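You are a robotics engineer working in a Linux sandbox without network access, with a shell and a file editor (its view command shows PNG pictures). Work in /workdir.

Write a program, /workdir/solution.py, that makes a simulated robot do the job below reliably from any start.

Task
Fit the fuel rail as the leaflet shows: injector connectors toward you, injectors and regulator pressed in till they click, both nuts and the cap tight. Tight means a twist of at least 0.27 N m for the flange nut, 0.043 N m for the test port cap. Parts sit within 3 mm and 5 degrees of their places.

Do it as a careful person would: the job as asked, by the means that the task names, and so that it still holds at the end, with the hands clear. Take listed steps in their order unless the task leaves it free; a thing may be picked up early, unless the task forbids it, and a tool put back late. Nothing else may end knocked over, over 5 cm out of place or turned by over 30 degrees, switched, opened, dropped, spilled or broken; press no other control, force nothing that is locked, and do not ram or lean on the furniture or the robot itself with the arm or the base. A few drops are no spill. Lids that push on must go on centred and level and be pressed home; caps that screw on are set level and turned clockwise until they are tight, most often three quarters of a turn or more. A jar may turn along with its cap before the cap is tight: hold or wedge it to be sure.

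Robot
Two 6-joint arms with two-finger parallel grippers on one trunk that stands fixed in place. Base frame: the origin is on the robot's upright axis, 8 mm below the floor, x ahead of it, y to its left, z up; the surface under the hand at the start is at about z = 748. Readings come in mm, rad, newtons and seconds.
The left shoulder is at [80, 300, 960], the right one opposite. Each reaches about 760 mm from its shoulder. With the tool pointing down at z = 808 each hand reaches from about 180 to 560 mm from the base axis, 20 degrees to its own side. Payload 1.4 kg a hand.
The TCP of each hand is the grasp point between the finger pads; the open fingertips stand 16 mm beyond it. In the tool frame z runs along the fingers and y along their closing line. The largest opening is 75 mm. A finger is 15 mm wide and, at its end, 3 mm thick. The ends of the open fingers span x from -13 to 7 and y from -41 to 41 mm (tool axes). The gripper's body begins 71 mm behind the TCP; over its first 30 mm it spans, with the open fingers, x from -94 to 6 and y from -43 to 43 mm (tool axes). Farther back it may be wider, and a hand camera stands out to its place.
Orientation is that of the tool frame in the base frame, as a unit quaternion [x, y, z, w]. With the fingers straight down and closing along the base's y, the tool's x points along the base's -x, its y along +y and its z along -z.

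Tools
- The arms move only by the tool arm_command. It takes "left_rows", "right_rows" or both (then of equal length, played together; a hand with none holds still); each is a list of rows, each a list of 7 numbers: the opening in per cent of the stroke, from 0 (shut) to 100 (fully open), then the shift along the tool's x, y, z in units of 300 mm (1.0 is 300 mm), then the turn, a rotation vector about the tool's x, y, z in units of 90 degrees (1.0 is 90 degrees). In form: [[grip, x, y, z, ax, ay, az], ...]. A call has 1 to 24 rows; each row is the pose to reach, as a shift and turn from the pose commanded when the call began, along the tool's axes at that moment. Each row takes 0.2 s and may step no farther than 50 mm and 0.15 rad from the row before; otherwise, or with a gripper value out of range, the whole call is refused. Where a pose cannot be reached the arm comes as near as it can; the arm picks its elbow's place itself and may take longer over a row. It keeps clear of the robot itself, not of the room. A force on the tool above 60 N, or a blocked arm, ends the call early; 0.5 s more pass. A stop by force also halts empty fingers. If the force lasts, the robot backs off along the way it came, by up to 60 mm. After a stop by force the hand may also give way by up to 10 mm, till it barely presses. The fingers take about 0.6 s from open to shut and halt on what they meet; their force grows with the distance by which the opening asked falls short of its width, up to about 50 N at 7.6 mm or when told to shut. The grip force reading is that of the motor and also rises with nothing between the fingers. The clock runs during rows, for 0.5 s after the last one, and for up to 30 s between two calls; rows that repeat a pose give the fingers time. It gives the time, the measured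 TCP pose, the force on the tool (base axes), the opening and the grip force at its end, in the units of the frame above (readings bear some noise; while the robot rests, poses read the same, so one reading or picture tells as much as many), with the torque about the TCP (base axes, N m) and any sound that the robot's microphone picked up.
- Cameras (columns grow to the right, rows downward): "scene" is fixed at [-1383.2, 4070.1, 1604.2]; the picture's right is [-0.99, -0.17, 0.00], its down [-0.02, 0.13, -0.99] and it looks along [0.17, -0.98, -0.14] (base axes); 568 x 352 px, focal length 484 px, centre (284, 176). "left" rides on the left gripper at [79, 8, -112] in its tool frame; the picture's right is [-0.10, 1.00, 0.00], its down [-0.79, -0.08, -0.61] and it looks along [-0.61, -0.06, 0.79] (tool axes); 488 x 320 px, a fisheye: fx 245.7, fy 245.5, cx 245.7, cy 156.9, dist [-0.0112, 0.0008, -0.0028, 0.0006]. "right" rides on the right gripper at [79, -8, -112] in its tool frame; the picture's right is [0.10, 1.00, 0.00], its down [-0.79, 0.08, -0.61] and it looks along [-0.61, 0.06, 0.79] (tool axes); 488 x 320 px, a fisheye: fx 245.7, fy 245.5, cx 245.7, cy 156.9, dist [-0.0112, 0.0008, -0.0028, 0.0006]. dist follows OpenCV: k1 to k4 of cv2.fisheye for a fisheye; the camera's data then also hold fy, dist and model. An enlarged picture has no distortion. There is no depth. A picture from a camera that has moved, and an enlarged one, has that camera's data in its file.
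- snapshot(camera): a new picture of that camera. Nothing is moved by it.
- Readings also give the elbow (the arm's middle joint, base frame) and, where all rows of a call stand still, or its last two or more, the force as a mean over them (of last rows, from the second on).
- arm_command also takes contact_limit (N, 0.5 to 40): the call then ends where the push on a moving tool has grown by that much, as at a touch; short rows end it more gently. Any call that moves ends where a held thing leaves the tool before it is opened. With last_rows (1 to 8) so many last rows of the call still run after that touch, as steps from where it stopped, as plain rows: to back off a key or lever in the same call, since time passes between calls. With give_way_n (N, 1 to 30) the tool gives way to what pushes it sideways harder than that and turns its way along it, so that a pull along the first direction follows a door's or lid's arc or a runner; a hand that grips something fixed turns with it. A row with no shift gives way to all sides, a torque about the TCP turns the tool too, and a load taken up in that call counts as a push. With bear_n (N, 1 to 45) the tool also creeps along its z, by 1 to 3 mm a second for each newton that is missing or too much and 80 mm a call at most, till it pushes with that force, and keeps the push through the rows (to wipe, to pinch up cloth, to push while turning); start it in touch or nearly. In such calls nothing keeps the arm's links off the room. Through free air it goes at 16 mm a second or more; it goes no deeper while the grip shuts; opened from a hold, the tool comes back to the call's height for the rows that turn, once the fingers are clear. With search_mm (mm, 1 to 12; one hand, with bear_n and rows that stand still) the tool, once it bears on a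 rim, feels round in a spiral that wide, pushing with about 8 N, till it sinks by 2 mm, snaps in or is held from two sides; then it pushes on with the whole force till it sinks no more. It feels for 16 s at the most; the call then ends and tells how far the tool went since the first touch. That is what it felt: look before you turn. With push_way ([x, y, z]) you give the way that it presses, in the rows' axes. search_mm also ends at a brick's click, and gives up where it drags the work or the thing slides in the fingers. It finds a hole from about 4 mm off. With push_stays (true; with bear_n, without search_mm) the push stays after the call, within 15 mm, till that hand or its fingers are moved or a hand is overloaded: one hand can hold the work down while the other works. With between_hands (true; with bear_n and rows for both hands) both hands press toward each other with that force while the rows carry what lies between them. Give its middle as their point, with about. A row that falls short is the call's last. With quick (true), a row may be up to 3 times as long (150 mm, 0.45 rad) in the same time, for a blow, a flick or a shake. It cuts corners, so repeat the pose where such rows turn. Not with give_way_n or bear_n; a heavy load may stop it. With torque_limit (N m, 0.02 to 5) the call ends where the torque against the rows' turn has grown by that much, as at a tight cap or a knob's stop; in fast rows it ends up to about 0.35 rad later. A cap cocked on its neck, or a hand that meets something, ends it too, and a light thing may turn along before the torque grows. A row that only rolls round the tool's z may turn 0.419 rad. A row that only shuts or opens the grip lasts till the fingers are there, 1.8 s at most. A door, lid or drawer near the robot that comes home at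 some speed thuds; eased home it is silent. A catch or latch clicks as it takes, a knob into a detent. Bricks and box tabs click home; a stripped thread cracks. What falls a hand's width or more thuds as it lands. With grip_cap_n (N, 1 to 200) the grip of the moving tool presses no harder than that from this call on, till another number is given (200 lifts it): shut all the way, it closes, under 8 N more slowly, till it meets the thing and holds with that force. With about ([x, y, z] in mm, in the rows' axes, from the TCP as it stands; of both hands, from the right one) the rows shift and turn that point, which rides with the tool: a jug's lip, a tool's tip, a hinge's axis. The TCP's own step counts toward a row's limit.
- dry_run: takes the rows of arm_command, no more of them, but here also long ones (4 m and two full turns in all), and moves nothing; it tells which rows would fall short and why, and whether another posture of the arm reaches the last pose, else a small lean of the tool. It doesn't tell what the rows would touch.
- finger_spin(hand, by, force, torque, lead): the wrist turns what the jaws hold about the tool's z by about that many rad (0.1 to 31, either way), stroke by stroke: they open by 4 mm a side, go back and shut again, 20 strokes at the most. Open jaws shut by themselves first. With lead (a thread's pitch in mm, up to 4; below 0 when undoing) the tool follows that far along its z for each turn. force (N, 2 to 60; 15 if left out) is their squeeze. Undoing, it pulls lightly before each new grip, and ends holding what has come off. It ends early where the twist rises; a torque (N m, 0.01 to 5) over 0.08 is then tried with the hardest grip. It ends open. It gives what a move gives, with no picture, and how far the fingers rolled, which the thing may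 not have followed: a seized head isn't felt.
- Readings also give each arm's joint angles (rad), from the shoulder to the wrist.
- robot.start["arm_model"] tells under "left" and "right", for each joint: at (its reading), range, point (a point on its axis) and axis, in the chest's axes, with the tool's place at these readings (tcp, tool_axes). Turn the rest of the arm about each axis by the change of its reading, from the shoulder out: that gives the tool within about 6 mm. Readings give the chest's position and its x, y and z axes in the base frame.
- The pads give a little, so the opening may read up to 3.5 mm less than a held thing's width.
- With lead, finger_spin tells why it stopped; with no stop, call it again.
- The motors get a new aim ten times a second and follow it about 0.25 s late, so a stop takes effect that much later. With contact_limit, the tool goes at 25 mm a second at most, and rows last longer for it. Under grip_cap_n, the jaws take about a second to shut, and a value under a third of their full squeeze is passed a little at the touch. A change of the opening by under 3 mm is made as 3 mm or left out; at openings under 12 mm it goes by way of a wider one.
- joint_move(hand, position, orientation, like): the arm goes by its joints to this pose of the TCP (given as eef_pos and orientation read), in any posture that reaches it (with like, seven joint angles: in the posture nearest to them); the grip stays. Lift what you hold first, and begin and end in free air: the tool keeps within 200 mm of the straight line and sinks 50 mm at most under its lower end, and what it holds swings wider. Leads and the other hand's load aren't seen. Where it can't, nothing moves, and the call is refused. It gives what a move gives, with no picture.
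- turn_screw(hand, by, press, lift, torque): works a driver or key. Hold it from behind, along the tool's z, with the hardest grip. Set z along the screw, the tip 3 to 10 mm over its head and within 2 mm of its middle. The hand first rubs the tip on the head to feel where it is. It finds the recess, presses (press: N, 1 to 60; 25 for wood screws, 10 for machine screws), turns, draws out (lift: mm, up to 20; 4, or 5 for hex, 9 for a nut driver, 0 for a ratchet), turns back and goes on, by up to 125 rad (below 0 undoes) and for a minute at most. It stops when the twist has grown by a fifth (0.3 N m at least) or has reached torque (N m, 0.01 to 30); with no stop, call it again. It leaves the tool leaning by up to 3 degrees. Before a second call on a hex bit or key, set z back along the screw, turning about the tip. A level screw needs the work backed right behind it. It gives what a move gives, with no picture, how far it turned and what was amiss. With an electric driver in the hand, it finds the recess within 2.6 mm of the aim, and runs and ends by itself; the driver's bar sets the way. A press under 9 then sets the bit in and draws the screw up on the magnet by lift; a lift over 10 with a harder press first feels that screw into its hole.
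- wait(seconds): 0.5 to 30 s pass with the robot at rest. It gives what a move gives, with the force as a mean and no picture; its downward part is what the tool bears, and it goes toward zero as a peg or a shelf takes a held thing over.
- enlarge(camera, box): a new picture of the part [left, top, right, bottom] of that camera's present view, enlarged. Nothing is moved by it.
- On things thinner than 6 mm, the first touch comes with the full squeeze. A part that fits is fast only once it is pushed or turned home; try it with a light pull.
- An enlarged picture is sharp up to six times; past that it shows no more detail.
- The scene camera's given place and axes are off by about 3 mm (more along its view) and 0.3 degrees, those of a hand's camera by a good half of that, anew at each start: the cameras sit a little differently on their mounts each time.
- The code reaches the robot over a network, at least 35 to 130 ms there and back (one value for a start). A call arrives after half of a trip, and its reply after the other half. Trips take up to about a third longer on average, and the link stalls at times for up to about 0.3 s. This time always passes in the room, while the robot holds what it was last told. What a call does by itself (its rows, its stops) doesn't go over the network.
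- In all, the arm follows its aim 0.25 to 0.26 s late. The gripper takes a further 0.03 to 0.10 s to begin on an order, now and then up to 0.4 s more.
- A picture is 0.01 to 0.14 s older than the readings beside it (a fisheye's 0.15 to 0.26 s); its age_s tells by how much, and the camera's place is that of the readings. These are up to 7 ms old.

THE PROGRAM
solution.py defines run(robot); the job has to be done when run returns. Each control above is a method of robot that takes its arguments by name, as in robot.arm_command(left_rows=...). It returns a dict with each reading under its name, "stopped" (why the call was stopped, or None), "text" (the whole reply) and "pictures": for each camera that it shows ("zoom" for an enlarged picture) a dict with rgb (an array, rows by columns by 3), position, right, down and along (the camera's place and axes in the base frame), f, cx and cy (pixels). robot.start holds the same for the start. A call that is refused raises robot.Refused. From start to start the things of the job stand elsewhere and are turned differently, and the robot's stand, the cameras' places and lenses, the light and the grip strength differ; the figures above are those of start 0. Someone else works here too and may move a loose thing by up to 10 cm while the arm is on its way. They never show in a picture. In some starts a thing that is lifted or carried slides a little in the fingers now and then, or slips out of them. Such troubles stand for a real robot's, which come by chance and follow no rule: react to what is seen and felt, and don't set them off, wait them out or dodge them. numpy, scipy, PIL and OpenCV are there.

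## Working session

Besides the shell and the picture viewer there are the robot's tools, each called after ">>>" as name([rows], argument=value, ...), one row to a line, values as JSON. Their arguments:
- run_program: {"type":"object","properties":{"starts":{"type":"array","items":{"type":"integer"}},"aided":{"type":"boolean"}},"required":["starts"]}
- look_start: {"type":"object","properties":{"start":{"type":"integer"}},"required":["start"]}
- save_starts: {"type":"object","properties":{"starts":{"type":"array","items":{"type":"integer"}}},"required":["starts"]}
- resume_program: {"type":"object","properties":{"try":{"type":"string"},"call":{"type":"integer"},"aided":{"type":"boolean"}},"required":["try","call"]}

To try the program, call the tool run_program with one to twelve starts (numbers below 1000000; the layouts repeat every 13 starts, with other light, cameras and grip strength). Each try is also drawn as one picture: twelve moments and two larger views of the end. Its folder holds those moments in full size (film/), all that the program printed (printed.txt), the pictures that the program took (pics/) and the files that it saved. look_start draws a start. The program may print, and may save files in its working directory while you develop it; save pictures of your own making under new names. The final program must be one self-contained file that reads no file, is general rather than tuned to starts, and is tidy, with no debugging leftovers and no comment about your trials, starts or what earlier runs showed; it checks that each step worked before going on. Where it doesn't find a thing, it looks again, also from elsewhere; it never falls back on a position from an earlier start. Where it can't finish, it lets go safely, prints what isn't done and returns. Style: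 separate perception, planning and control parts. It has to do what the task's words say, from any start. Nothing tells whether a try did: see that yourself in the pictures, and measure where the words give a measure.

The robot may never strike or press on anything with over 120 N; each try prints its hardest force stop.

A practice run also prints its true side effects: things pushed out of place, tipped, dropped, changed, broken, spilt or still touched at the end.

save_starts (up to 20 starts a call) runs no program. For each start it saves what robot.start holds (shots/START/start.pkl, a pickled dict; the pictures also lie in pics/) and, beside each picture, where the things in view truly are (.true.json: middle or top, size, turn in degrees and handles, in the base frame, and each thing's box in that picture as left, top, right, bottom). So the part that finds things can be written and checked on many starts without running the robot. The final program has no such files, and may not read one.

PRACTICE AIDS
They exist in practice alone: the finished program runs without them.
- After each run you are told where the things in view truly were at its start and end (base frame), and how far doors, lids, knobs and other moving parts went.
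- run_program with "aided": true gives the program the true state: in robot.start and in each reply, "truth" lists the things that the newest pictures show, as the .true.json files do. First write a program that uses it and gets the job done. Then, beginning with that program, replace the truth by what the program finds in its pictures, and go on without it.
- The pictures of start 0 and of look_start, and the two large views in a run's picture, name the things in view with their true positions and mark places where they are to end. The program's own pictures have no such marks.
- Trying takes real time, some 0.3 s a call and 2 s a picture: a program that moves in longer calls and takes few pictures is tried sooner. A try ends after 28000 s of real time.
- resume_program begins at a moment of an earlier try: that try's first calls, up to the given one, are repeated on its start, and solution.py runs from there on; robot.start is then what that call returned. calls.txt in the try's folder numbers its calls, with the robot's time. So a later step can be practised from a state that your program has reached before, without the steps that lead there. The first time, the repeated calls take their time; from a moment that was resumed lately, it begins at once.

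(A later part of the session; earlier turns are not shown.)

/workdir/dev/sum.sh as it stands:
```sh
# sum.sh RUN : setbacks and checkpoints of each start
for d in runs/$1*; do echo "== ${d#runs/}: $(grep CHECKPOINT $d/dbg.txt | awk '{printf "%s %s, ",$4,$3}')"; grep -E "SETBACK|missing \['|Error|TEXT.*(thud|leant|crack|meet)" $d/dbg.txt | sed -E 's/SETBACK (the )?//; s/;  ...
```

```bash
cd /workdir && cat src/i_control.py src/j_survey.py
```

```text
# =============================================================================
# Control
# =============================================================================

WEIGHTS = {'seal': 0, 'injector': 0.7, 'spacer': 0, 'rail': 3.5, 'nut': 0, 'cap': 0, 'regulator': 0.9, 'driver': 0.9}


class Setback(Exception):
    """A step didn't work; the job looks again and tries once more."""


class LostGrip(Setback):
    """What the fingers held has left them."""


class NoGrip(Setback):
    """No hand can take a part as it lies."""


def eased(total):
    """Progress from 0 to 1 after each row, for a way of total full-speed rows."""
    count = 1
    while True:
        rows = np.arange(count)
        speeds = np.minimum(np.minimum(0.45 * (rows + 1), 0.1 * 2.0 ** np.minimum(rows[::-1], 5)), 1)
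        if speeds.sum() >= total:
            return np.cumsum(speeds) / speeds.sum()
        count += 1


class Arm:
    """Moves one arm to true poses in spite of its soft joints and their friction.

    Each joint trails its command by a dead band, on the side given by its last motion;
    the command leads by as much.  The upright joint also has play that its reading doesn't show.
    Rows count from the robot's last command, which isn't told: a Kalman filter keeps track of it,
    and of how far the joints droop in the present posture.
    """

    DEAD_BAND = np.array([0.06, 0.29, 0.14, 0.48, 0.45, 0.48]) * DEG
    PLAY = np.array([0.16, 0, 0, 0, 0, 0]) * DEG
    REVERSALS = np.array([[0.1], [0.35]]) * DEG    # travel after which a joint is led, and surely trails
    DROOP = np.array([0.03, 0.07, 0.07, 0.15, 0.3, 0.2]) * DEG
    READING_NOISE = np.r_[[0.0005] * 6, [0.15] * 3, [0.0008] * 3]

    def __init__(self, robot, side):
        self.robot, self.side, self.kinematics = robot, side, Kinematics(side)
        self.lens, self.column = robot.start['pictures'][side], None
        self._read(robot.start)
        camera = pose(self.lens['position'], rotation(rotation_vector(
            np.column_stack([self.lens[axis] for axis in ('right', 'down', 'along')]))))
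        self.model = ArmModel(self.kinematics, self.q, inverse(self.kinematics.forward(self.q)) @ camera)
        self.asked, self.load = FULL_OPENING, None
        self._lose_command()

    def _lose_command(self):
        self.command, self.doubt = self.kinematics.forward(self.reading), block_diag(spread(4, 1), np.diag(self.DROOP ** 2))
        self.pushing, self.droop = np.zeros(6), np.zeros(6)
        self.relax()

    def relax(self):
        """Lets the next rows begin from where the arm is, with no push."""
        self.intended, self.called, self.ways = self.q, self.q, np.zeros((2, 6))

    def _read(self, reply):
        side, sign = self.side, self.kinematics.sign
        angles = reply[side + '_joint angles']
        q = np.array([-sign * angles[0], angles[1], angles[3] - np.pi / 2, angles[4],
                      sign * (angles[5] - np.pi / 2), -sign * angles[6]])
        read = pose(reply[side + '_eef_pos'], Rotation.from_quat(reply[side + '_orientation']).as_matrix())
        system = np.vstack([np.eye(6), self.kinematics.jacobian(q)]) / self.READING_NOISE[:, None]
        misses = np.r_[np.zeros(6), difference(read, self.kinematics.forward(q))] / self.READING_NOISE
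        self.reading = q + np.linalg.lstsq(system, misses, rcond=None)[0]
        self.q = np.clip(self.reading if self.column is None else self.column,
                         self.reading - self.PLAY, self.reading + self.PLAY)
        self.column = self.q[0]
        self.width, self.text = reply[side + '_width'], reply['text']
        self.force = np.array(reply.get(side + '_mean force', reply[side + '_force']))
        self.torque = np.array(reply[side + '_wrist_torque'])

    @property
    def tool(self):
        return self.model.tool(self.q)

    @property
    def intended_tool(self):
        return self.model.tool(self.intended)

    @property
    def camera(self):
        return self.model.camera(self.q)

    @property
    def hand(self):
        return Thing('hand', hand_shape(round(self.width)), self.tool)

    @property
    def held(self):
        """The part in the hand, where it is now."""
        return self.load.part.at(self.tool @ self.load.frame)

    def shortfall(self, point=ORIGIN):
        """From where a point of the tool is to where it was meant to be."""
        return carry(self.intended_tool, point) - carry(self.tool, point)

    def preload(self, q, wrench, point):
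        """By how much the joints must be led for a point of the tool to push (N) and twist (N mm) so."""
        jacobian = lever(axes_of(self.model.tool(q)) @ point) @ self.kinematics.jacobian(q + self.model.offsets)
        return wrench @ jacobian / self.kinematics.STIFFNESS

    def _lead(self, q, preload):
        """The pose to command so that the joints go on to q."""
        ways = np.clip(self.ways + (q - self.intended) / self.REVERSALS, -1, 1)
        if ways[0, 0] * self.ways[0, 0] < 0:
            self.column = self.intended[0] + self.q[0] - self.called[0]
        self.ways, self.intended, self.pushing = ways, q, preload
        return self.kinematics.forward(q + ways[0] * (self.DEAD_BAND + self.PLAY) + preload + self.droop)

    def _send(self, commands, openings, options):
        steps = inverse(self.command) @ commands
        rows = np.column_stack([100 * openings / FULL_OPENING, place_of(steps) / 300,
                                rotation_vector(axes_of(steps)) / (np.pi / 2)])
        try:
            reply = self.robot.arm_command(**{self.side + '_rows': rows.round(7).tolist()}, **options)
        except self.robot.Refused as refusal:
            self.relax()
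            raise Setback(f'the {self.side} arm refused: {refusal}') from refusal
        self._read(reply)
        carried = block_diag(lever(place_of(commands[-1]) - place_of(self.command)), np.eye(6))
        self.command, self.asked = commands[-1], openings[-1]
        self.doubt = carried @ self.doubt @ carried.T + block_diag(spread(0.1, 0.03), np.diag(self.DROOP ** 2) / 16)
        if reply['stopped'] or 'out of reach' in self.text:
            self._lose_command()
            why = reply['stopped'] or 'out of reach'
            raise (LostGrip if 'left the tool' in why else Setback)(f'the {self.side} arm was stopped: {why}')

    def _track_command(self):
        """Corrects the believed command by where the free arm has come to rest."""
        to_joints = np.linalg.inv(self.kinematics.jacobian(self.reading))
        noise = (to_joints @ spread(0.46, 0.134) @ to_joints.T
                 + np.diag((0.06 * DEG) ** 2 + (self.DEAD_BAND * (1 - np.abs(self.ways[1]))) ** 2))
        effect = np.hstack([to_joints, -np.eye(6)])
        gain = self.doubt @ effect.T @ np.linalg.inv(effect @ self.doubt @ effect.T + noise)
        step = gain @ (self.reading - self.intended - self.ways[0] * self.PLAY)
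        self.command, self.droop = nudged(self.command, step[:6]), self.droop + step[6:]
        self.doubt = self.doubt - gain @ effect @ self.doubt

    def guess_droop(self, q):
        """Begins anew with the droop, from the weight of the load in that posture."""
        weight = self.load and WEIGHTS[self.load.part.kind] * self.load.part.scale ** 3
        self.droop = self.preload(q, np.r_[weight * Z, ORIGIN], self.load.middle) if weight else np.zeros(6)
        self.doubt = block_diag(self.doubt[:6, :6], np.diag(self.DROOP ** 2) + np.outer(self.droop, self.droop) / 6)

    def play(self, path, openings=None, preloads=0.0, free=True, **options):
        """Runs through rows of joint readings, with the fingers' openings and the joints' preloads.

        free tells that the hand ends without touching anything.
        """
        openings = np.broadcast_to(self.asked if openings is None else openings, len(path))
        preloads, heard = np.broadcast_to(preloads, np.shape(path)), ''
        ramp = np.linspace(self.pushing, preloads[0], int(travel_length(self.pushing, preloads[0]) / 4) + 2)[1:-1]
        path, preloads = np.vstack([self.intended] * len(ramp) + [path]), np.vstack([ramp, preloads])
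        openings = np.r_[[self.asked] * len(ramp), openings]
        for rows in np.array_split(np.arange(len(path)), -(-len(path) // 24)):
            self.called = self.intended
            self._send(np.array([self._lead(path[row], preloads[row]) for row in rows]), openings[rows], options)
            heard += self.text
        self.text = heard
        if free:
            self._track_command()

    def _paced(self, path, pace):
        """Rows along a finely sampled path, of at most pace mm or its equal in turning."""
        steps = difference(*(self.kinematics.forward(part) for part in (path[1:], path[:-1])))
        cost = np.maximum(length(steps[:, :3]), 340 * length(steps[:, 3:])) / pace
        progress = np.r_[0, np.cumsum(cost + 1e-9)]
        marks = eased(progress[-1]) * progress[-1]
        return np.column_stack([np.interp(marks, progress, joint) for joint in path.T])

    def travel(self, route, opening=None, pace=33.0):
        """Goes by the joints through free air; the fingers take the opening halfway."""
        self.relax()
        self.guess_droop(route[-1])
        legs = [self._paced(np.linspace(a, b, 30), pace) for a, b in zip([self.intended, *route], route)]
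        rows = np.vstack(legs + [route[-1]])
        arriving = travel_length(rows, route[-1]) < 1.5 * travel_length(rows, self.intended) + 1e-6
        self.play(rows, np.where(arriving, self.asked if opening is None else opening, self.asked))

    def rows(self, tools, pace):
        path, margin = self.model.solve(tools)
        if margin[1:].min() < min(0.012, margin[0]):
            raise Setback(f'the {self.side} arm cannot reach there')
        return self._paced(path, pace)

    def line(self, goal, pace=8.0, point=ORIGIN):
        """Rows that take a point of the tool on a straight line to where it is at the goal pose."""
        start = self.intended_tool @ pose(point)
        steps = np.linspace(0, 1, 16)[:, None] * difference(goal @ pose(point), start)
        return self.rows(nudged(start, steps) @ pose(-point), pace)

    def glide(self, goal, opening=None, pace=8.0, point=ORIGIN, free=True):
        self.relax()
        rows = self.line(goal, pace, point)
        self.play(np.vstack([rows, rows[-1]]), opening, free=free)

    def push(self, forces, point):
        """Pushes by a point of the tool with one force after the other, from where the tool is meant to be."""
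        wrenches = np.pad([*forces, forces[-1]], ((0, 0), (0, 3)))
        self.play([self.intended] * len(wrenches), None, self.preload(self.intended, wrenches, point), free=False)

    def grip(self, opening, **options):
        self._send(np.array([self.command] * 3), np.full(3, float(opening)), options)

    def shut(self, squeeze, width):
        """Shuts the fingers with a squeeze in N; gently shut, they need a second call to come within the width."""
        self.grip(0, grip_cap_n=squeeze)
        if self.width > width:
            self.grip(0)

    def blank_picture(self, data):
        return Picture(data, self.camera, self.hand)

    def look(self, points=None, margin=6.0):
        """A picture of all that the camera sees, or one enlarged on the points with a margin in mm."""
        if points is None:
            return self.blank_picture(self.robot.snapshot(camera=self.side)['pictures'][self.side])
        view = self.blank_picture(self.lens)
        pixels = np.clip(view.project(points), 0, view.size)
        low, high = pixels.min(axis=0), pixels.max(axis=0)
        half = (high - low) / 2 + margin * view.focal / length(points - view.eye).min()
        half = np.minimum(np.maximum(half.max(), 38), view.size / 2)
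        middle = np.clip((low + high) / 2, half, view.size - half)
        box = [int(round(value)) for value in (*(middle - half), *(middle + half))]
        return self.blank_picture(self.robot.enlarge(camera=self.side, box=box)['pictures']['zoom'])
# =============================================================================
# The job
# =============================================================================

LANDMARKS = np.array([(0, y, BOSS_TOP + 1) for y in BOSS_Y] + [(STUD_X, y, STUD_TOP + 1) for y in STUD_Y]
                     + [(x, y, 58.5) for x in (-32, 100) for y in (-170, 0, 170)]
                     + [(-64, y, 7) for y in (-200, 0, 200)])
STOCK = {'seal block': 1, 'parts block': 1, 'stand': 1, 'leaflet': 1, 'rail': 1, 'injector': 4, 'regulator': 1}


class Station:
    """The two arms and what they know of the table: moves them about and makes them look."""

    def __init__(self, robot):
        self.arms = {side: Arm(robot, side) for side in ('left', 'right')}
        self.world = World()
        self.calibration = Calibration({side: arm.model for side, arm in self.arms.items()})
        self.album = []

    @staticmethod
    def parking(arm):
        return np.array([0.45 * arm.kinematics.sign, 0.0, 0.0, 1.35, 0, 0])

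    def other(self, arm):
        return next(other for other in self.arms.values() if other is not arm)

    def holder(self):
        return next((arm for arm in self.arms.values() if arm.load), None)

    def bystanders(self, arm, *left_out):
        """All but the left out things and the arm's own load; also the other arm, if it is at work."""
        other = self.other(arm)
        things = self.world.without(*left_out, *(each.load.part for each in (arm, other) if each.load))
        if other.load:
            things += [other.hand, arm_as_thing(other.model, other.q, BODY_BALLS, 25)]
            things += [other.held] * all(other.load.part is not thing for thing in left_out)
        return things

    def router(self, arm, opening=FULL_OPENING):
        balls = hand_balls(opening)
        if arm.load:
            balls = np.vstack([hand_balls(arm.width), arm.load.part.at(arm.load.frame).balls()])
        return Router(self.world, arm.model, self.bystanders(arm), balls)

    def move(self, arm, q, opening=FULL_OPENING):
        route = self.router(arm, arm.asked).route(arm.intended, q, self.router(arm, opening))
        if route is None:
            note('noway', router=self.router(arm, arm.asked), start=arm.intended, goal=q, arriving=self.router(arm, opening))  #dev
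            raise Setback(f'the {arm.side} arm finds no way')
        arm.travel(route, None if arm.load else opening)
        arm.model.local = ORIGIN

    def park(self, arm):
        if travel_length(arm.q, self.parking(arm)) > 20:
            self.move(arm, self.parking(arm))

    def go(self, arm, q, opening=FULL_OPENING):
        """Takes an arm through free air, and an empty hand to the opening; an idle arm first makes way."""
        if not self.other(arm).load:
            self.park(self.other(arm))
        self.move(arm, q, opening)

    def gauge_camera(self, arm):
        views = []
        for opening in (14, 40, FULL_OPENING):
            arm.grip(opening)
            tips = carry(arm.tool, [(x, y * (opening / 2 + 14), z) for x, z in ((6, -35), (-25, 0), (6, 16))
                                    for y in (-1, 1)])
            views.append((arm.look(tips), arm.width))
        match = fit_mount(arm.model, arm.q, views)
        note('mount', views=views, match=match, mount=arm.model.mount, side=arm.side, q=arm.q)  #dev
        return match

    def sight_manifold(self, arm):
        """Takes and returns a wide picture; if the manifold is in it, that goes into the arms' calibration."""
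        pictures, known = [arm.look()], self.calibration.count(arm.side)
        self.album.append((arm, arm.q, pictures[0]))
        if known:
            marks = self.world.manifold.point(LANDMARKS)
            if np.mean(pictures[0].sees(marks) & (length(marks - pictures[0].eye) < 600)) < 0.3:
                return pictures[0]
            pictures.append(arm.look(marks, 15))
        self.calibration.sight(arm.side, arm.q, pictures)
        found = self.calibration.count(arm.side) > known  #dev
        self.world.manifold = self.calibration.manifold
        dbg('sight', arm.side, found, arm.model.errors[:6] / DEG, arm.model.errors[6:12])  #dev
        note('sight', side=arm.side, q=arm.q, pictures=pictures, found=found, sighting=self.calibration.sightings[-1:])  #dev
        return pictures[0]

    def calibrate(self, arm):
        sign = arm.kinematics.sign
        for q in ([-0.6, 0.35, -0.37, 1.4, 0, -0.3], [-0.8, 0.45, -0.5, 1.4, 0, -0.35], [-0.3, 0.25, -0.2, 1.35, 0, -0.2]):
            arm.travel([np.array(q) * [sign, 1, 1, 1, sign, sign]])
            if self.gauge_camera(arm):
                self.sight_manifold(arm)
            if self.calibration.count(arm.side):
                break
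        else:
            raise Setback('the manifold is not to be seen')
        self.world.things = [make('unknown', self.world.manifold.frame, 1.0)]
        cameras = [arm.model.camera(arm.q)]
        for _ in range(12):
            if self.calibration.count(arm.side) >= 8:
                break
            q, _ = plan_view(self.router(arm), arm.q, self.world.manifold.point(LANDMARKS), (270, 340, 420), cameras)
            self.go(arm, q)
            cameras.append(arm.model.camera(arm.q))
            self.sight_manifold(arm)
        self.park(arm)

    def pictures(self):
        for arm, q, picture in self.album:
            picture.repose(arm.model.camera(q))
        return [picture for _, _, picture in self.album]

    def view(self, points, distances, earlier=(), steepness=0.0, arms=None):
        """Takes the best placed arm to where its camera sees the points, and returns that arm."""
        options = []
        for arm in arms or self.arms.values():
            found = plan_view(self.router(arm), arm.intended, points, distances, earlier, steepness, bool(arm.load))
            if found:
                options.append((found[1] + 0.4 * (travel_length(arm.q, self.parking(arm)) > 20), arm, found[0]))
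        if not options:
            raise Setback('there is no view of that place')
        _, arm, q = max(options, key=lambda option: option[0])
        self.go(arm, q)
        return arm

    def table_points(self, step, centre=ORIGIN, radius=np.inf):
        """A grid on what the arms can reach of the table."""
        points = level_grid((215, -700), (820, 700), step, self.world.table)
        reach = np.min([length(points - arm.kinematics.base) for arm in self.arms.values()], axis=0)
        near = (reach < 800) & (length((points - centre)[:, :2]) < radius)
        return self.world.ground(points[near & (self.world.manifold.local(points)[:, 0] < 240)])

    def cover(self, points, pictures, times, look=Arm.look):
        """Adds pictures until each point shows in so many of them, as far as that can be done."""
        things = self.world.solids()
        points = points[np.all([thing.distance(points) > 6 for thing in things], axis=0)]

        def shown(picture):
            return picture.sees(points, things) & (length(points - picture.eye) < 470)

        counts = sum(map(shown, pictures), np.zeros(len(points), int))
        while (counts < times).any():
            left = points[counts < times]
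            seed = left[np.argmax((length(left[:, None] - left) < 130).sum(axis=1))]
            patch = (length(points - seed) < 130) & (counts < times)
            earlier = [picture.camera for picture in pictures if picture.sees(seed[None], things)[0]]
            try:
                arm = self.view(points[patch][::patch.sum() // 20 + 1], (260, 330, 400), earlier, 0.5)
                pictures.append(look(arm))
                gained = shown(pictures[-1])
            except Setback:
                gained = np.zeros(len(points), bool)
            dbg('patch', seed, patch.sum(), len(left), gained[patch].sum())  #dev
            counts += gained + times * patch * (gained[patch].sum() < max(4, 0.2 * patch.sum()))

    def inspect(self, kind, spot):
        """Looks closely from several sides; the part of that kind at the spot, or None."""
        world, pictures, merit = self.world, [], 0.0
        size, least = SHAPES[kind].size.max() * world.scale, 0.58 if kind in ('seal', 'spacer', 'cap') else 0.46
        points = spot + ring_points(0.15 * size, (0, 0.1 * size), 6)
        while len(pictures) < 2 or 0.3 < merit < 0.62 and len(pictures) < 4:
            try:
                arm = self.view(points, (220, 280, 340), [picture.camera for picture in pictures], 1.2)
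            except Setback:
                break
            pictures.append(arm.look(points, 0.55 * size + 8))
            fit, merit = pose_part(kind, spot, pictures, world.scale, world.solids())
            shown = np.mean([picture.sees(fit.thing.balls()[:, :3], world.solids()) for picture in pictures])
            merit *= min(1, shown / 0.3) * world.has_space_for(fit.thing)
            dbg('inspect', kind, spot, arm.side, 'merit %.2f match %.2f shown %.2f' % (merit, fit.match, shown), fit.count)  #dev
            note('inspect', kind=kind, spot=spot, pictures=pictures, thing=fit.thing, merit=merit, others=world.solids())  #dev
        return world.rested(fit.thing) if merit > least else None

    def spots(self, kind, pictures, centre, radius):
        """Where a part of that kind may be, the likeliest first."""
        world = self.world
        if kind == 'injector':
            spots = green_spots(pictures, world.table, world.solids(), 4)
            return spots[length((spots - centre)[:, :2]) < radius]
        size = SHAPES[kind].size * world.scale
        places = self.table_points(size[0] / 9, centre, radius)
        colour = COLOURS[kind][0] if kind in COLOURS else 'dark'
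        guesses = []
        for spot in round_spots(pictures, places + 0.45 * size.min() * Z, size[0] / 2, colour, world.solids(), 9):
            views = best_views(pictures, spot[None], world.solids(), 4)
            guesses += [pose_round(kind, spot, views, world.scale, world.solids())] if views else []
        order = np.argsort([0.02 * rank - merit for rank, (_, merit) in enumerate(guesses)])
        return [guesses[index][0].thing.middle for index in order[:3]]

    def hunt(self, kind, pictures, tried, centre=ORIGIN, radius=np.inf):
        """One more part of that kind that shows in the pictures, or None."""
        for spot in self.spots(kind, pictures, centre, radius):
            if all(length(spot - other) > 15 for other in tried):
                tried.append(spot)
                if thing := self.inspect(kind, spot):
                    return thing
        return None

    def seek(self, kind, near=None):
        """Looks for a lost part round about a place, then all over the table; None if it isn't found."""
        world, pictures, tried = self.world, [], []
        areas = [(near, 50, 2), (near, 140, 2), (near, 140, 4), (ORIGIN, np.inf, 2), (ORIGIN, np.inf, 4)]
        for centre, radius, times in areas[3 * (near is None):]:
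            self.cover(self.table_points(25, centre, radius) + 16 * Z, pictures, times)
            if kind == 'rail':
                part = find_standing(kind, pictures, world.manifold, world.solids())
            else:
                part = pictures and self.hunt(kind, pictures, tried, centre, radius)
            if part:
                return part
        return None

    def survey(self):
        """Finds all that is on the table, with more pictures for as long as something is missing."""
        self.cover(self.table_points(25) + 16 * Z, self.pictures(), 1, self.sight_manifold)
        world, pictures = self.world, self.pictures()
        for times in (0, 2, 3, 5):
            self.cover(self.table_points(25) + 16 * Z, pictures, times)
            for kind in ('seal block', 'parts block', 'rail', 'stand', 'leaflet'):
                if not world.of_kind(kind):
                    others = [world.manifold] + world.of_kind('seal block', 'parts block')
                    thing = find_standing(kind, pictures, world.manifold, others)
                    world.things += [thing, *load_of(thing)] if thing else []
            if world.of_kind('stand') and world.of_kind('leaflet'):
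                world.of_kind('unknown')[0].frame = world.manifold.frame @ pose((150, 0, -90))
            tried = []
            while len(world.of_kind('injector')) < 4 and (thing := self.hunt('injector', pictures, tried)):
                world.things.append(thing)
            for block in world.of_kind('parts block'):
                upright = make('regulator', pose(block.point(REGULATOR_HOLE - SPIGOT * Z)), world.scale)
                views = best_views(pictures, upright.middle[None], world.solids(), 5)
                if not world.of_kind('regulator') and views and settle([upright], views, world.solids())[1] > 0.4:
                    world.things += filter(None, [self.inspect('regulator', upright.middle)])
            if not world.of_kind('regulator'):
                world.things += filter(None, [self.hunt('regulator', pictures, [])])
            missing = [kind for kind, count in STOCK.items() if len(world.of_kind(kind)) < count]
            dbg('missing', missing, len(pictures))  #dev
            if not missing:
                break
        self.album = []
        world.things = world.solids()[1:]
        world.stake_out()
```

```bash
cd /workdir && cat dev/build.py dev/x6.py dev/x7.py dev/sim.py dev/par.sh dev/d.sh dev/ed.py; cat dev/wrap.py; ls runs | tail -30; df -h /workdir | tail -1
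```

```text
"""build.py [final] [exp=dev/x.py] [state=RUN:CALL,RUN:CALL...]"""
import sys,glob,re,base64,zlib,pickle
a=dict((x.split('=')+[1])[:2] for x in sys.argv[1:])
parts=[open(f).read().strip('\n') for f in sorted(glob.glob('/workdir/src/[a-z]_*.py'))]
s='\n\n\n'.join(parts)+'\n'
if 'final' in a:
    s=''.join(l for l in s.splitlines(True) if not l.rstrip().endswith('#dev'))
else:
    if '\ndef run(' not in s: s+='def run(robot): pass\n'
    s+=open('/workdir/dev/wrap.py').read()
    if 'exp' in a: s+=''.join(open(f).read() for f in a['exp'].split(','))
    for st in a.get('state','').split(',') if 'state' in a else []:
        r,c=st.split(':'); f=glob.glob(f'/workdir/runs/{r}*/state_{c}.pkl')[0]; b=open(f,'rb').read()
        s+=f'\nSTATES.append(({c},{base64.b64encode(zlib.compress(b))!r}))\n'
compile(s,'solution.py','exec'); open('/workdir/solution.py','w').write(s); print(len(s.splitlines()),'lines')

def experiment(robot, S):
    def mark(label):
        a = min(S.arms.values(), key=lambda a: bool(a.load)); a.grip(a.asked); checkpoint(S, label)
    if S is None:
        S = Job(robot); S.look_round(); mark('surveyed')
    else: upgrade(S)
    if not S.fitted: S.lay_out(); mark('laid')
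    for kind in KINDS:
        if not S.free_seats(kind): continue
        ok = S.fit_all(kind); mark(kind)
        if not ok: break
    S.wind_up(); print('UNDONE', S.undone())
    if S.fitted:
        a = S.view(S.world.manifold.point(LANDMARKS) + 90 * Z, (340, 420)); a.look(S.world.manifold.point(LANDMARKS) + 60 * Z, 30); S.park(a)
KINDS = list(SEATS)
KINDS = []
"""planning-level dry run: sim.py N... (worlds) or RUN:CALL ; K=kinds, V=1 verbose"""
exec(open('/workdir/dev/vt.py').read())
exec(open('/workdir/dev/fake.py').read())
V=os.environ.get('V'); OUT=[]
def dbg(*a):
    if V: print(*a)
    if a[0] in('SETBACK','  no view') and (t:='!'+' '.join(map(str,a[1:]))) not in OUT: OUT.append(t)
    if a[0]=='FETCH': OUT.append('F:%s%s'%(a[1][:3],a[2].astype(int)))
    if a[0]=='  snatch' and not OUT[-1:]==['sn']: OUT.append('%s/%d'%(a[2],a[3])); OUT.append('sn')
    if a[0]==' shove': OUT.append('sh%s>%s:%s'%(a[1][:2].astype(int),a[2][:2].astype(int),a[3]))
    if a[0]==' crank' and a[2]<100: OUT.append('span%d'%a[2])
    if a[0]==' plan' and 4<float(a[2])<99: OUT.append(a[2]+':'+a[3].split(' ')[0])
def note(*a,**k): pass
def truly(*a): return None
def measure(thing,*a,**k): return Fit(thing,None,1.,100)
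_g=Handler.grasp
def grasp(s,part,hop):
    s.arms[hop.side].robot.floor=hop.width-1.5; return _g(s,part,hop)
Handler.grasp=grasp
_r=Fake.reply
def reply(s):
    for k in s.width: s.width[k]=max(s.width[k],s.floor) if s.width[k]<1 else s.width[k]
    return dict(_r(s),text='snap snap snap snap')
Fake.reply=reply; Fake.floor=0
_rv=Observer.review
def review(s,arm,part,host,doubt):
    _rv(s,arm,part,host,doubt)
    if part.kind in THREADED: part.frame=shifted(part.frame,-Z*min(3,part.place[2]-s.world.manifold.point(SEATS[part.kind])[0,2]))
Observer.review=review
_t=Fastener.tighten
Fastener.tighten=lambda s,a,c,p,i:_t(s,a,c,p,-1)
Station.seek=lambda *a:None
Observer.find_anew=lambda s,p,*a:s.view_part(p)
def likeness(*a): return 1
Station.inspect=lambda s,kind,spot:None
def study(n):
    S=Run(n.split(':')[0]).state(int(n.split(':')[1])) if ':' in n else loads(open(f'/workdir/dev/w{n}.pkl','rb').read())
    S.__class__=Job; S.__dict__.setdefault('fitted',[]); S.clicked=set(); W=S.world; t=time.time()
    for a in S.arms.values():
        a.__dict__.pop('preload',0); a.load=None; a.model.local=ORIGIN; a.reading=a.q=S.parking(a); a.column=None; a._lose_command(); a.PLAY=np.zeros(6); a.width=a.asked=75.
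    F=Fake(S.arms)
    if ':' not in n:
        for p in W.of_kind('injector','regulator'): p.frame=W.rested(p).frame
    upgrade(S)
    if 'lay' in os.environ.get('K','lay'): S.lay_out()
    for kind in SEATS:
        if kind in os.environ.get('K',kind): S.fit_all(kind)
        if OUT: print(n,kind,' '.join(OUT)); OUT.clear()
        for a in S.arms.values():
            if a.load: a.load=None; a.reading=a.q=S.parking(a); a.column=None; a._lose_command(); F.cmd[a.side]=a.command
        seats=S.free_seats(kind); W.things=[p for p in W.things if p.kind!=kind or p in S.fitted]
        for seat in seats: p=make(kind,seat.frame,W.scale); W.things.append(p); S.fitted.append(p)
    print(n,'%.0fs'%(time.time()-t),F.calls,'calls')
for n in sys.argv[1:]:
    if ':' in n or os.path.exists(f'/workdir/dev/w{n}.pkl'): study(n)
export OMP_NUM_THREADS=1 OPENBLAS_NUM_THREADS=1
(python3 $1 0 1 2 3 4 5 6 > /tmp/a.txt 2>&1 & python3 $1 7 8 9 10 11 12 > /tmp/b.txt 2>&1; wait); cat /tmp/a.txt /tmp/b.txt
# d.sh RUN_START from to : compact log
awk -v a=$2 -v b=$3 '{c=substr($1,2)+0} c>=a&&c<=b' runs/$1/dbg.txt | grep -v "^\[[0-9]*\] TEXT stopped" | sed -E 's/ +/ /g; s/\[ /[/g; s/ \]/]/g; s/m 0\./m ./; s/([0-9]\.[0-9])[0-9]+([] ])/\1\2/g; s/true-believed/tb/' | cut -c1-${W:-150}
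import re
def sub(f,a,b,n=1):
    f='/workdir/'+(f if '/' in f else f'src/{f}.py'); s=open(f).read(); assert a in s,(f,a); open(f,'w').write(s.replace(a,b,n))
def between(f,a,b,new):
    f='/workdir/'+(f if '/' in f else f'src/{f}.py'); s=open(f).read(); i=s.index(a); j=s.index(b,i+1) if b else len(s); open(f,'w').write(s[:i]+new+s[j:])


# ---- development wrapper ----
import pickle, io, time, traceback, base64, zlib
np.set_printoptions(precision=2, suppress=True, linewidth=170)
U6 = np.array([1, 1, 1, 57.3, 57.3, 57.3])
_print = print
LOG, NOTES, CALLS = [], [], [0]
def dbg(*a):
    with open('dbg.txt', 'a') as f: _print(f'[{CALLS[0]}]', *a, file=f)
def print(*a):
    dbg(*a); _print(*a)
def _slim(r):
    o = {k: v for k, v in r.items() if k not in ('pictures',)}
    if r.get('pictures'): o['pictures'] = {k: {a: b for a, b in v.items() if a != 'rgb'} for k, v in r['pictures'].items()}
    return o
TRUE_NAMES={'seal':'injector seal','rail':'fuel rail','spacer':'rail spacer','injector':'green injector','nut':'flange nut','regulator':'pressure regulator','cap':'test port cap','driver':'nut driver'}
def truly(robot, kind, near, world=None):
    T = [t for t in robot.truth or [] if t['name'] == TRUE_NAMES[kind]]
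    if not T: return None
    t = min(T, key=lambda t: length(np.subtract(t['centre'], near))); off = ORIGIN; yaw = 0
    if world and robot.manifold:
        M = world.manifold; yaw = heading(axis_of(M.frame, 0)) / DEG
        off = np.r_[robot.manifold['centre'][:2], robot.manifold['foot_top_z'][0]] - M.point((32.55, 0, 0))
    return '%s true-believed %s yaw %.0f tilt %s' % (kind, np.subtract(t['centre'], near) - off, t['yaw'] - yaw, t['tilt'])
def desc(part,hops):
    o=[]; f=part.frame
    for h in hops:
        a,b=f@h.take_grip,h.berth.frame@h.put_grip; f=h.berth.frame
        ti=lambda T:'%d/%d'%(angle_between(axis_of(T),-Z)/DEG,np.arcsin(abs(T[2,1]))/DEG)
        o.append(f"{h.side[0].upper()}"+(f"w{h.width/part.scale:.0f}@%d,%d"%tuple(carry(h.take_grip,PAD_TIP)[[0,2]]/part.scale) if part.kind in('injector','regulator') else '')+f"({ti(a)}>{ti(b)})"+('' if h is hops[-1] else 'boss' if h.berth.fee<0 else ('up' if f[2,2]>.9 else 'ly')+'%d,%d'%tuple(f[:2,3])))
    return ' '.join(o)
class Recorder:
    def __init__(s, robot):
        s.robot, s.start, s.Refused, s.truth = robot, robot.start, robot.Refused, robot.start.get('truth')
        s.manifold = None
        LOG.append(dict(call=CALLS[0], name='start', reply=_slim(robot.start)))
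    def __getattr__(s, name):
        def call(**kw):
            t = time.time()
            r = getattr(s.robot, name)(**kw)
            CALLS[0] += 1
            if r.get('truth'): s.truth = r['truth']; s.manifold = ([t for t in s.truth if 'manifold' in t['name']] + [s.manifold])[0]
            for v in r.get('pictures', {}).values(): v['call'] = CALLS[0]
            LOG.append(dict(call=CALLS[0], name=name, kw=kw, reply=_slim(r), wall=time.time() - t))
            x = [l for l in r['text'].split('\n') if l and not re.match(r'(t:|left_|right_|chest|left joints|right joints|stops so far)', l)]
            if name not in ('snapshot', 'enlarge') and (x or r.get('stopped')): dbg('TEXT', r.get('stopped'), x)
            return r
        return call
class _P(pickle.Pickler):
    def persistent_id(s, o):
        if isinstance(o, Recorder) or type(o).__name__ == 'Recorder': return 'robot'
        if isinstance(o, type) and globals().get(o.__name__) is o: return 'c:' + o.__name__
        if isinstance(o, Shape):
            for k, v in SHAPES.items():
                if v is o: return 's:' + k
        if isinstance(o, np.ndarray) and o.dtype == np.uint8 and o.size > 20000: return 'z:%d,%d' % o.shape[:2]
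class _U(pickle.Unpickler):
    robot = None
    def persistent_load(s, k):
        if k == 'robot': return s.robot
        if k[0] == 'z': return np.zeros((*map(int, k[2:].split(',')), 3), np.uint8)
        return globals()[k[2:]] if k[0] == 'c' else SHAPES[k[2:]]
def dumps(o):
    b = io.BytesIO(); _P(b).dump(o); return b.getvalue()
def loads(b, robot=None):
    u = _U(io.BytesIO(b)); u.robot = robot; return u.load()
def note(tag, **kw):
    NOTES.append(dumps(dict(tag=tag, call=CALLS[0], **kw)))
def checkpoint(job, label=''):
    open(f'state_{CALLS[0]}.pkl', 'wb').write(dumps(job)); dbg('CHECKPOINT', CALLS[0], label, 'cpu %.0f' % time.process_time())
_pic_init = Picture.__init__
def _pic(s, data, camera, hand):
    _pic_init(s, data, camera, hand); s.call = data.get('call')
Picture.__init__ = _pic
Picture.__getstate__ = lambda s: {k: ({} if k in ('_smooth', '_fields') else v) for k, v in s.__dict__.items() if k != 'unhidden'}
STATES = []
def upgrade(S):
    S.__class__ = Job; W = S.world
    for k, v in dict(clicked=set(), slips=Counter(), fitted=[]).items(): S.__dict__.setdefault(k, v)
    if not W.of_kind('stand'):
        for d in W.of_kind('driver'):
            W.things.remove(d); t = make('stand', d.frame @ pose(axes=rot(2, np.pi / 2)), d.scale); W.things += [t, *load_of(t)]
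    for a in S.arms.values(): a.model.__dict__.setdefault('local', ORIGIN)
    W.stake_out()
_run = run
def run(robot):
    t = time.time()
    def misfit(st):
        job = loads(zlib.decompress(base64.b64decode(st[1]))); d = 0
        for k, a in job.arms.items():
            if k + '_eef_pos' in robot.start: q = a.q.copy(); a._read(robot.start); d += np.abs(a.q - q).sum()
            if k in robot.start.get('pictures', {}): d += abs(robot.start['pictures'][k]['cx'] - a.lens['cx']) * ('dist' in robot.start['pictures'][k])
        return d
    STATE = min(STATES, key=misfit) if STATES else None
    if STATE: CALLS[0] = STATE[0]
    rec = Recorder(robot)
    try:
        if 'experiment' in globals(): experiment(rec, loads(zlib.decompress(base64.b64decode(STATE[1])), rec) if STATE else None)
        else: _run(rec)
    except Exception:
        dbg('\n'.join(l for l in traceback.format_exc().splitlines() if not set(l) <= set(' ~^'))[-900:]); _print('CRASH', traceback.format_exc().splitlines()[-1][:150])
    dbg('wall %.0f cpu %.0f calls wall %.0f' % (time.time() - t, time.process_time(), sum(e.get('wall', 0) for e in LOG)))
    pickle.dump((LOG, NOTES), open('log.pkl', 'wb'))
048_start32
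048_start33
048_start34
048_start35
048_start36
048_start39
048_start43
049_start33
050_start33
051_start29
052_start40
052_start41
052_start42
052_start45
052_start46
052_start47
052_start48
052_start49
052_start50
052_start51
052_start53
052_start54
053_start52
053_start56
053_start57
053_start60
054_start52
054_start56
054_start57
054_start60
/dev/vda        252G  4.9G   77G   6% /
```

```bash
cd /workdir && python3 dev/build.py exp=dev/x6.py && export OMP_NUM_THREADS=1 OPENBLAS_NUM_THREADS=1 && (timeout 500 python3 dev/sim.py 1 3 > /tmp/a.txt 2>&1 & timeout 500 python3 dev/sim.py 7 10 > /tmp/b.txt 2>&1; wait); cat /tmp/a.txt /tmp/b.txt
```

```text
3573 lines
Traceback (most recent call last):
  File "/workdir/dev/sim.py", line 55, in <module>
    if ':' in n or os.path.exists(f'/workdir/dev/w{n}.pkl'): study(n)
                                                             ~~~~~^^^
  File "/workdir/dev/sim.py", line 47, in study
    if kind in os.environ.get('K',kind): S.fit_all(kind)
                                         ~~~~~~~~~^^^^^^
  File "/workdir/src/l_job.py", line 168, in fit_all
    self.attempt(part, self.fit, seat, 0.55 if failures[part] < 3 else 1.0)
    ~~~~~~~~~~~~^^^^^^^^^^^^^^^^^^^^^^^^^^^^^^^^^^^^^^^^^^^^^^^^^^^^^^^^^^^
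  File "/workdir/src/l_job.py", line 124, in attempt
    step(part, *arguments)
    ~~~~^^^^^^^^^^^^^^^^^^
  File "/workdir/src/l_job.py", line 90, in fit
    self.judge(step(part, seat), part, seat, strictness)
               ~~~~^^^^^^^^^^^^
  File "/workdir/src/l_job.py", line 45, in fit_injector
    self.clicked.update([part] * hop.firm)
                        ~~~~~~~^~~~~~~~~~
TypeError: can't multiply sequence by non-int of type 'numpy.bool'
7 seal F:inj[158 196  10] 2.8 w22/5 sn F:reg[ 171 -133   21] 0.5 w40/20 sn
Traceback (most recent call last):
  File "/workdir/dev/sim.py", line 55, in <module>
    if ':' in n or os.path.exists(f'/workdir/dev/w{n}.pkl'): study(n)
                                                             ~~~~~^^^
  File "/workdir/dev/sim.py", line 47, in study
    if kind in os.environ.get('K',kind): S.fit_all(kind)
                                         ~~~~~~~~~^^^^^^
  File "/workdir/src/l_job.py", line 168, in fit_all
    self.attempt(part, self.fit, seat, 0.55 if failures[part] < 3 else 1.0)
    ~~~~~~~~~~~~^^^^^^^^^^^^^^^^^^^^^^^^^^^^^^^^^^^^^^^^^^^^^^^^^^^^^^^^^^^
  File "/workdir/src/l_job.py", line 124, in attempt
    step(part, *arguments)
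    ~~~~^^^^^^^^^^^^^^^^^^
  File "/workdir/src/l_job.py", line 90, in fit
    self.judge(step(part, seat), part, seat, strictness)
               ~~~~^^^^^^^^^^^^
  File "/workdir/src/l_job.py", line 45, in fit_injector
    self.clicked.update([part] * hop.firm)
                        ~~~~~~~^~~~~~~~~~
TypeError: can't multiply sequence by non-int of type 'numpy.bool'
```

```bash
cd /workdir && for s in 56 57; do echo == $s; grep -E "FETCH|SETBACK|shove|CHECK| plan|snatch" runs/054_start$s/dbg.txt | sed -E 's/ +/ /g; s/\[ /[/g; s/([0-9])\.[0-9]+([] ])/\1\2/g' | cut -c1-130; done
```

```text
== 56
[373] CHECKPOINT 373 surveyed cpu 115
[373] FETCH injector [151 135 13]
[373] snatch left 1 w22 4.0
[373] snatch left 1 w22 13.0
[373] snatch left 1 w13 1.0
[373] plan injector 1 Lw13@2,10(32/32>45/42)
[391] CHECKPOINT 391 laid cpu 144
== 57
[133] CHECKPOINT 133 surveyed cpu 70
[133] FETCH regulator [47 -253 19]
[133] plan regulator 4 Rw13@0,2(50/47>0/0)
[149] FETCH injector [152 58 10]
[149] snatch left -127 w16 32.0
[149] snatch right -146 w13 24.0
[149] snatch right -147 w22 17.0
[149] snatch left -163 w22 25.0
[149] plan injector inf 
[149] SETBACK there is no way to bring the injector to its place
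[152] plan driver 1 R(24/0>24/0)
[162] shove [152 59 10] [20 -229 0. ] 3 [15 -63 0. ] driver true-believed [1 1 -2] yaw -79 tilt 0
[185] shove [155 7 10] [33 -378 0. ] 4 [15 -63 0. ] driver true-believed [2 -4 -2] yaw 170 tilt 55
[205] shove [150 -39 10] [50 285 0. ] 4 [4 64 0. ] driver true-believed [1 -4 -2] yaw -45 tilt 50
[225] shove [170 11 10] [52 -295 0. ] 3 [17 -62 0. ] driver true-believed [1 -4 -3] yaw 171 tilt 55
[244] shove [165 -18 10] [-20 239 0. ] 4 [1 64 0. ] driver true-believed [1 -1 -4] yaw -27 tilt 59
[266] shove [156 18 10] [33 -378 0. ] 3 [13 -63 0. ] driver true-believed [-0 -0 -5] yaw -26 tilt 59
[290] shove [158 -21 12] [-22 259 0. ] 3 [-8 64 0. ] driver true-believed [0 -0 -5] yaw -14 tilt 54
[310] shove [149 7 10] [32 -368 0. ] 4 [3 -64 0. ] driver true-believed [0 -4 -2] yaw 121 tilt 70
[333] shove [149 -24 10] [59 -334 0. ] 4 [3 -64 0. ] driver true-believed [2 -6 -5] yaw 154 tilt 57
[352] shove [149 -73 10] [55 -315 0. ] 4 [-0 -64 0. ] driver true-believed [-0 3 -2] yaw -33 tilt 51
[372] shove [148 -128 10] [43 -246 0. ] 5 [0 -65. 0. ] driver true-believed [0 -6 -2 ] yaw 159 tilt 50
[391] shove [147 -183 10] [39 -226 0. ] 4 [6 -64 0. ] driver true-believed [-0 -3 -2] yaw -49 tilt 46
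[410] plan driver 1 R(19/1>23/0)
[433] SETBACK the driver is not in the hand as it was taken
[434] plan driver 1 R(16/1>20/0)
[448] SETBACK the driver is not in the hand as it was taken
[449] plan driver 1 R(16/1>20/0)
[473] CHECKPOINT 473 laid cpu 309
```

```bash
cd /workdir && grep -n -i "driver\|stand" src/c_things.py src/g_planning.py src/f_search.py | cut -c1-200; sed -n 1,71p dev/vt.py | cut -c1-220; cat dev/ms.py
```

```text
src/c_things.py:1:# The things at size factor 1.  Each stands on its origin with z up; x points away from the robot
src/c_things.py:16:SEAL_BLOCK_TOP, PARTS_BLOCK_TOP, STAND_TOP = 28.6, 21.3, 36.5
src/c_things.py:17:DRIVER_DEPTH, DRIVER_NOSE = 27.8, 9.0
src/c_things.py:149:           'driver': ('orange', ring_points(8, (80, 100, 120), 4))}
src/c_things.py:204:def driver_shape():
src/c_things.py:205:    """The nut driver; the flats of its handle face as those of a nut."""
src/c_things.py:207:    shape.lathe(ORIGIN, Z, [(0, 0, ''), (DRIVER_NOSE, 0, 'o|'), (DRIVER_NOSE, 20, 'o'), (4, 24, '|'), (4, 63.3, ''),
src/c_things.py:213:    for radius, low, high in ((DRIVER_NOSE, 0, 24), (4, 24, 63.3), (13.5, 63.3, 139.2)):
src/c_things.py:219:    """The leaflet on its tent-shaped stand, with the origin in the middle of its front foot."""
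src/c_things.py:230:    """The space round the manifold in which things may stand that haven't been seen yet."""
src/c_things.py:248:    'stand': block_shape((34.3, 53.7), STAND_TOP, [STAND_TOP * Z], bore=10),
src/c_things.py:249:    'driver': driver_shape(),
src/g_planning.py:5:JOINT_REACH = np.array([450.0, 450.0, 350.0, 240.0, 170.0, 90.0])    # mm of travel that a rad stands for
src/g_planning.py:7:TRUNK_EDGE = np.array([160.0, 882.0])    # x and z of the front edge of the plate that the arms stand on
src/g_planning.py:57:        """The thing raised or lowered a little, so that it rests on what is under it, unless it stands in a hole."""
src/g_planning.py:58:        if thing.kind in ('injector', 'regulator', 'driver') and axis_of(thing.frame)[2] > 0.94:
src/g_planning.py:69:        holes += [stand.place for stand in self.of_kind('stand')] + [self.manifold.point(seats) for seats in SEATS.values()]
src/f_search.py:58:    """Covariance of the pose of a thing that stands on a known surface."""
src/f_search.py:66:             + [('cap', CAP_SPOT)], 'stand': [('driver', (STAND_TOP - DRIVER_DEPTH) * Z)]}.get(block.kind, [])
src/f_search.py:70:def find_standing(kind, pictures, manifold, others):
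src/f_search.py:74:        'rail': (BAR_TOP, 'blue', -6, 0.4), 'stand': (STAND_TOP, 'orange', 75, 0.25), 'leaflet': (0, None, 0, 0.3)}[kind]
import pickle,glob,sys,os,time
for f in sorted(glob.glob('/workdir/src/[a-z]_*.py')): exec(compile(open(f).read(),f,'exec'))
exec(open('/workdir/dev/mounts.py').read())
np.set_printoptions(precision=2,suppress=True,linewidth=170)
def loadlog(n): return pickle.load(open(glob.glob(f'/workdir/runs/{n}*/log.pkl')[0],'rb'))
def sheet(ims,cols,sc=1,labels=None,name='a',flip=False):
    out=[]
    for k,im in enumerate(ims):
        im=im[...,::-1] if im.ndim==3 else np.dstack([im]*3)
        if flip: im=im[::-1,::-1]
        im=cv2.resize(np.ascontiguousarray(im),None,fx=sc,fy=sc,interpolation=cv2.INTER_AREA if sc<1 else cv2.INTER_CUBIC)
        if labels is not None: cv2.putText(im,str(labels[k]),(3,14),0,.5,(0,255,255),1)
        out.append(im)
    H=max(i.shape[0] for i in out); W=max(i.shape[1] for i in out); rows=-(-len(out)//cols); M=np.zeros((rows*H,cols*W,3),np.uint8)
    for k,i in enumerate(out): M[k//cols*H:k//cols*H+i.shape[0],k%cols*W:k%cols*W+i.shape[1]]=i
    cv2.imwrite(f'/workdir/pics/{name}.png',M)
def readcam(d): return pose(d['position'],Rotation.from_matrix(np.stack([d['right'],d['down'],d['along']],1)).as_matrix())
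def readtool(st,side): return pose(st[side+'_eef_pos'],Rotation.from_quat(st[side+'_orientation']).as_matrix())
def overlay(pic,things,others=(),sc=1.5,pitch=5,handmask=False):
    im=cv2.resize(pic.rgb,None,fx=sc,fy=sc,interpolation=cv2.INTER_CUBIC)
    for t in things:
        tr=EdgeTrace(pic,t,[o for o in (*things,*others) if o is not t],pitch)
        for u,v in tr.pixels: cv2.circle(im,(int(((u+.5)*sc-.5)*16),int(((v+.5)*sc-.5)*16)),12,(255,0,0),-1,cv2.LINE_AA,4)
    if handmask:
        g=np.stack(np.meshgrid(np.arange(im.shape[1]),np.arange(im.shape[0])),-1).reshape(-1,2)
        m=np.isfinite(pic.hand.first_hit(pic.eye,pic.rays((g+.5)/sc-.5))).reshape(im.shape[:2]).astype(np.uint8)
        im[m!=cv2.erode(m,np.ones((2,2)))]=(0,255,0)
    return im

def run(robot): pass
_p0=print
exec(open('/workdir/dev/wrap.py').read())
print=_p0
def dbg(*a): print(*a)
def checkpoint(*a): pass
class Run:
    def __init__(s,n):
        s.dir=glob.glob(f'/workdir/runs/{n}'+('' if n.endswith('/') else '*'))[0]; s.log,N=pickle.load(open(s.dir+'/log.pkl','rb')); s.notes=[loads(b) for b in N]; s.by={e['call']:e for e in s.log}
    def rgb(s,call):
        F=sorted(glob.glob(s.dir+'/pics/*.png'),key=lambda f:int(os.path.basename(f).split('_')[0])); C=[e['call'] for e in s.log if e['name'] in('snapshot','enlarge')]
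        return cv2.imread(F[C.index(call)-len(C)])[...,::-1].copy()
    def fill(s,p):
        if getattr(p,'call',None) is not None: p.rgb=s.rgb(p.call)
        return p
    def tagged(s,tag): return [n for n in s.notes if n['tag']==tag]
    def state(s,c=None):
        C=sorted(int(re.findall(r'state_(\d+)',f)[0]) for f in glob.glob(s.dir+'/state_*'))
        return loads(open(f'{s.dir}/state_{C[-1] if c is None else c}.pkl','rb').read())
    def truth(s,upto=10**9):
        T=[]
        for e in s.log:
            if e['call']>upto: break
            for t in e['reply'].get('truth') or []:
                T=[u for u in T if not(u['name']==t['name'] and length(np.subtract(u['centre'],t['centre']))<8)]+[t]
        return T
def survey(n):
    R=Run(('020' if n<2 else '021')+f'_start{n}/'); S=R.state()
    P=[R.fill(p) for p in S.pictures()]
    return R,S,P
def crop(p,c,half=45,out=120):
    u=p.project(np.array(c,float)); h=half*p.focal[0]/length(c-p.eye)
    A=np.array([[out/2/h,0,out/2-u[0]*out/2/h],[0,out/2/h,out/2-u[1]*out/2/h]])
    return cv2.warpAffine(p.rgb,A,(out,out),flags=cv2.INTER_CUBIC)
NAMES={'injector seal':'seal','fuel rail':'rail','rail spacer':'spacer','green injector':'injector','flange nut':'nut','pressure regulator':'regulator','test port cap':'cap','injector block':'seal block','rail parts bloc
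def allpics(R,S,upto=10**9):
    out=[]; last={}
    for e in R.log:
        if 'left_joint angles' in e['reply']: last=e['reply']
        if e['name']=='snapshot' and e['call']<=upto:
            arm=S.arms[e['kw']['camera']]; arm.column=None; arm._read(last); d=dict(e['reply']['pictures'][arm.side]); d['rgb']=R.rgb(e['call']); out.append(arm.blank_picture(d))
    return out
"""ms.py RUN cols scale [from to] : overlays of measure notes"""
exec(open('/workdir/dev/vt.py').read())
R=Run(sys.argv[1]); lo,hi=(int(sys.argv[4]),int(sys.argv[5])) if len(sys.argv)>5 else (0,10**9)
sel=[int(x) for x in sys.argv[4].split(',')] if len(sys.argv)==5 else None
ims=[];lab=[];sc=float(sys.argv[3])
for e in R.log:
    c=e['call']
    if e['name'] in('snapshot','enlarge') and lo<=c<=hi and (sel is None or c in sel):
        im=cv2.resize(R.rgb(c),None,fx=sc,fy=sc,interpolation=cv2.INTER_AREA)
        im=(255*(im/255.)**float(os.environ.get('G',.7))).astype(np.uint8); L=str(c)
        for n in R.tagged('measure'):
            if n['picture'].call==c and not os.environ.get('RAW'):
                L+=' %s %.2f'%(n['fit'].kind[:4],n['match'])
                for u,v in EdgeTrace(n['picture'],n['fit'],n['others'],7/sc).pixels: cv2.circle(im,(int(((u+.5)*sc-.5)*16),int(((v+.5)*sc-.5)*16)),12,(255,0,0) if n['fit'].kind!='manifold' else (0,80,255),-1,cv2.LINE_AA,4)
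        ims.append(im); lab.append(L)
sheet(ims,int(sys.argv[2]),1,lab,flip=True)
```

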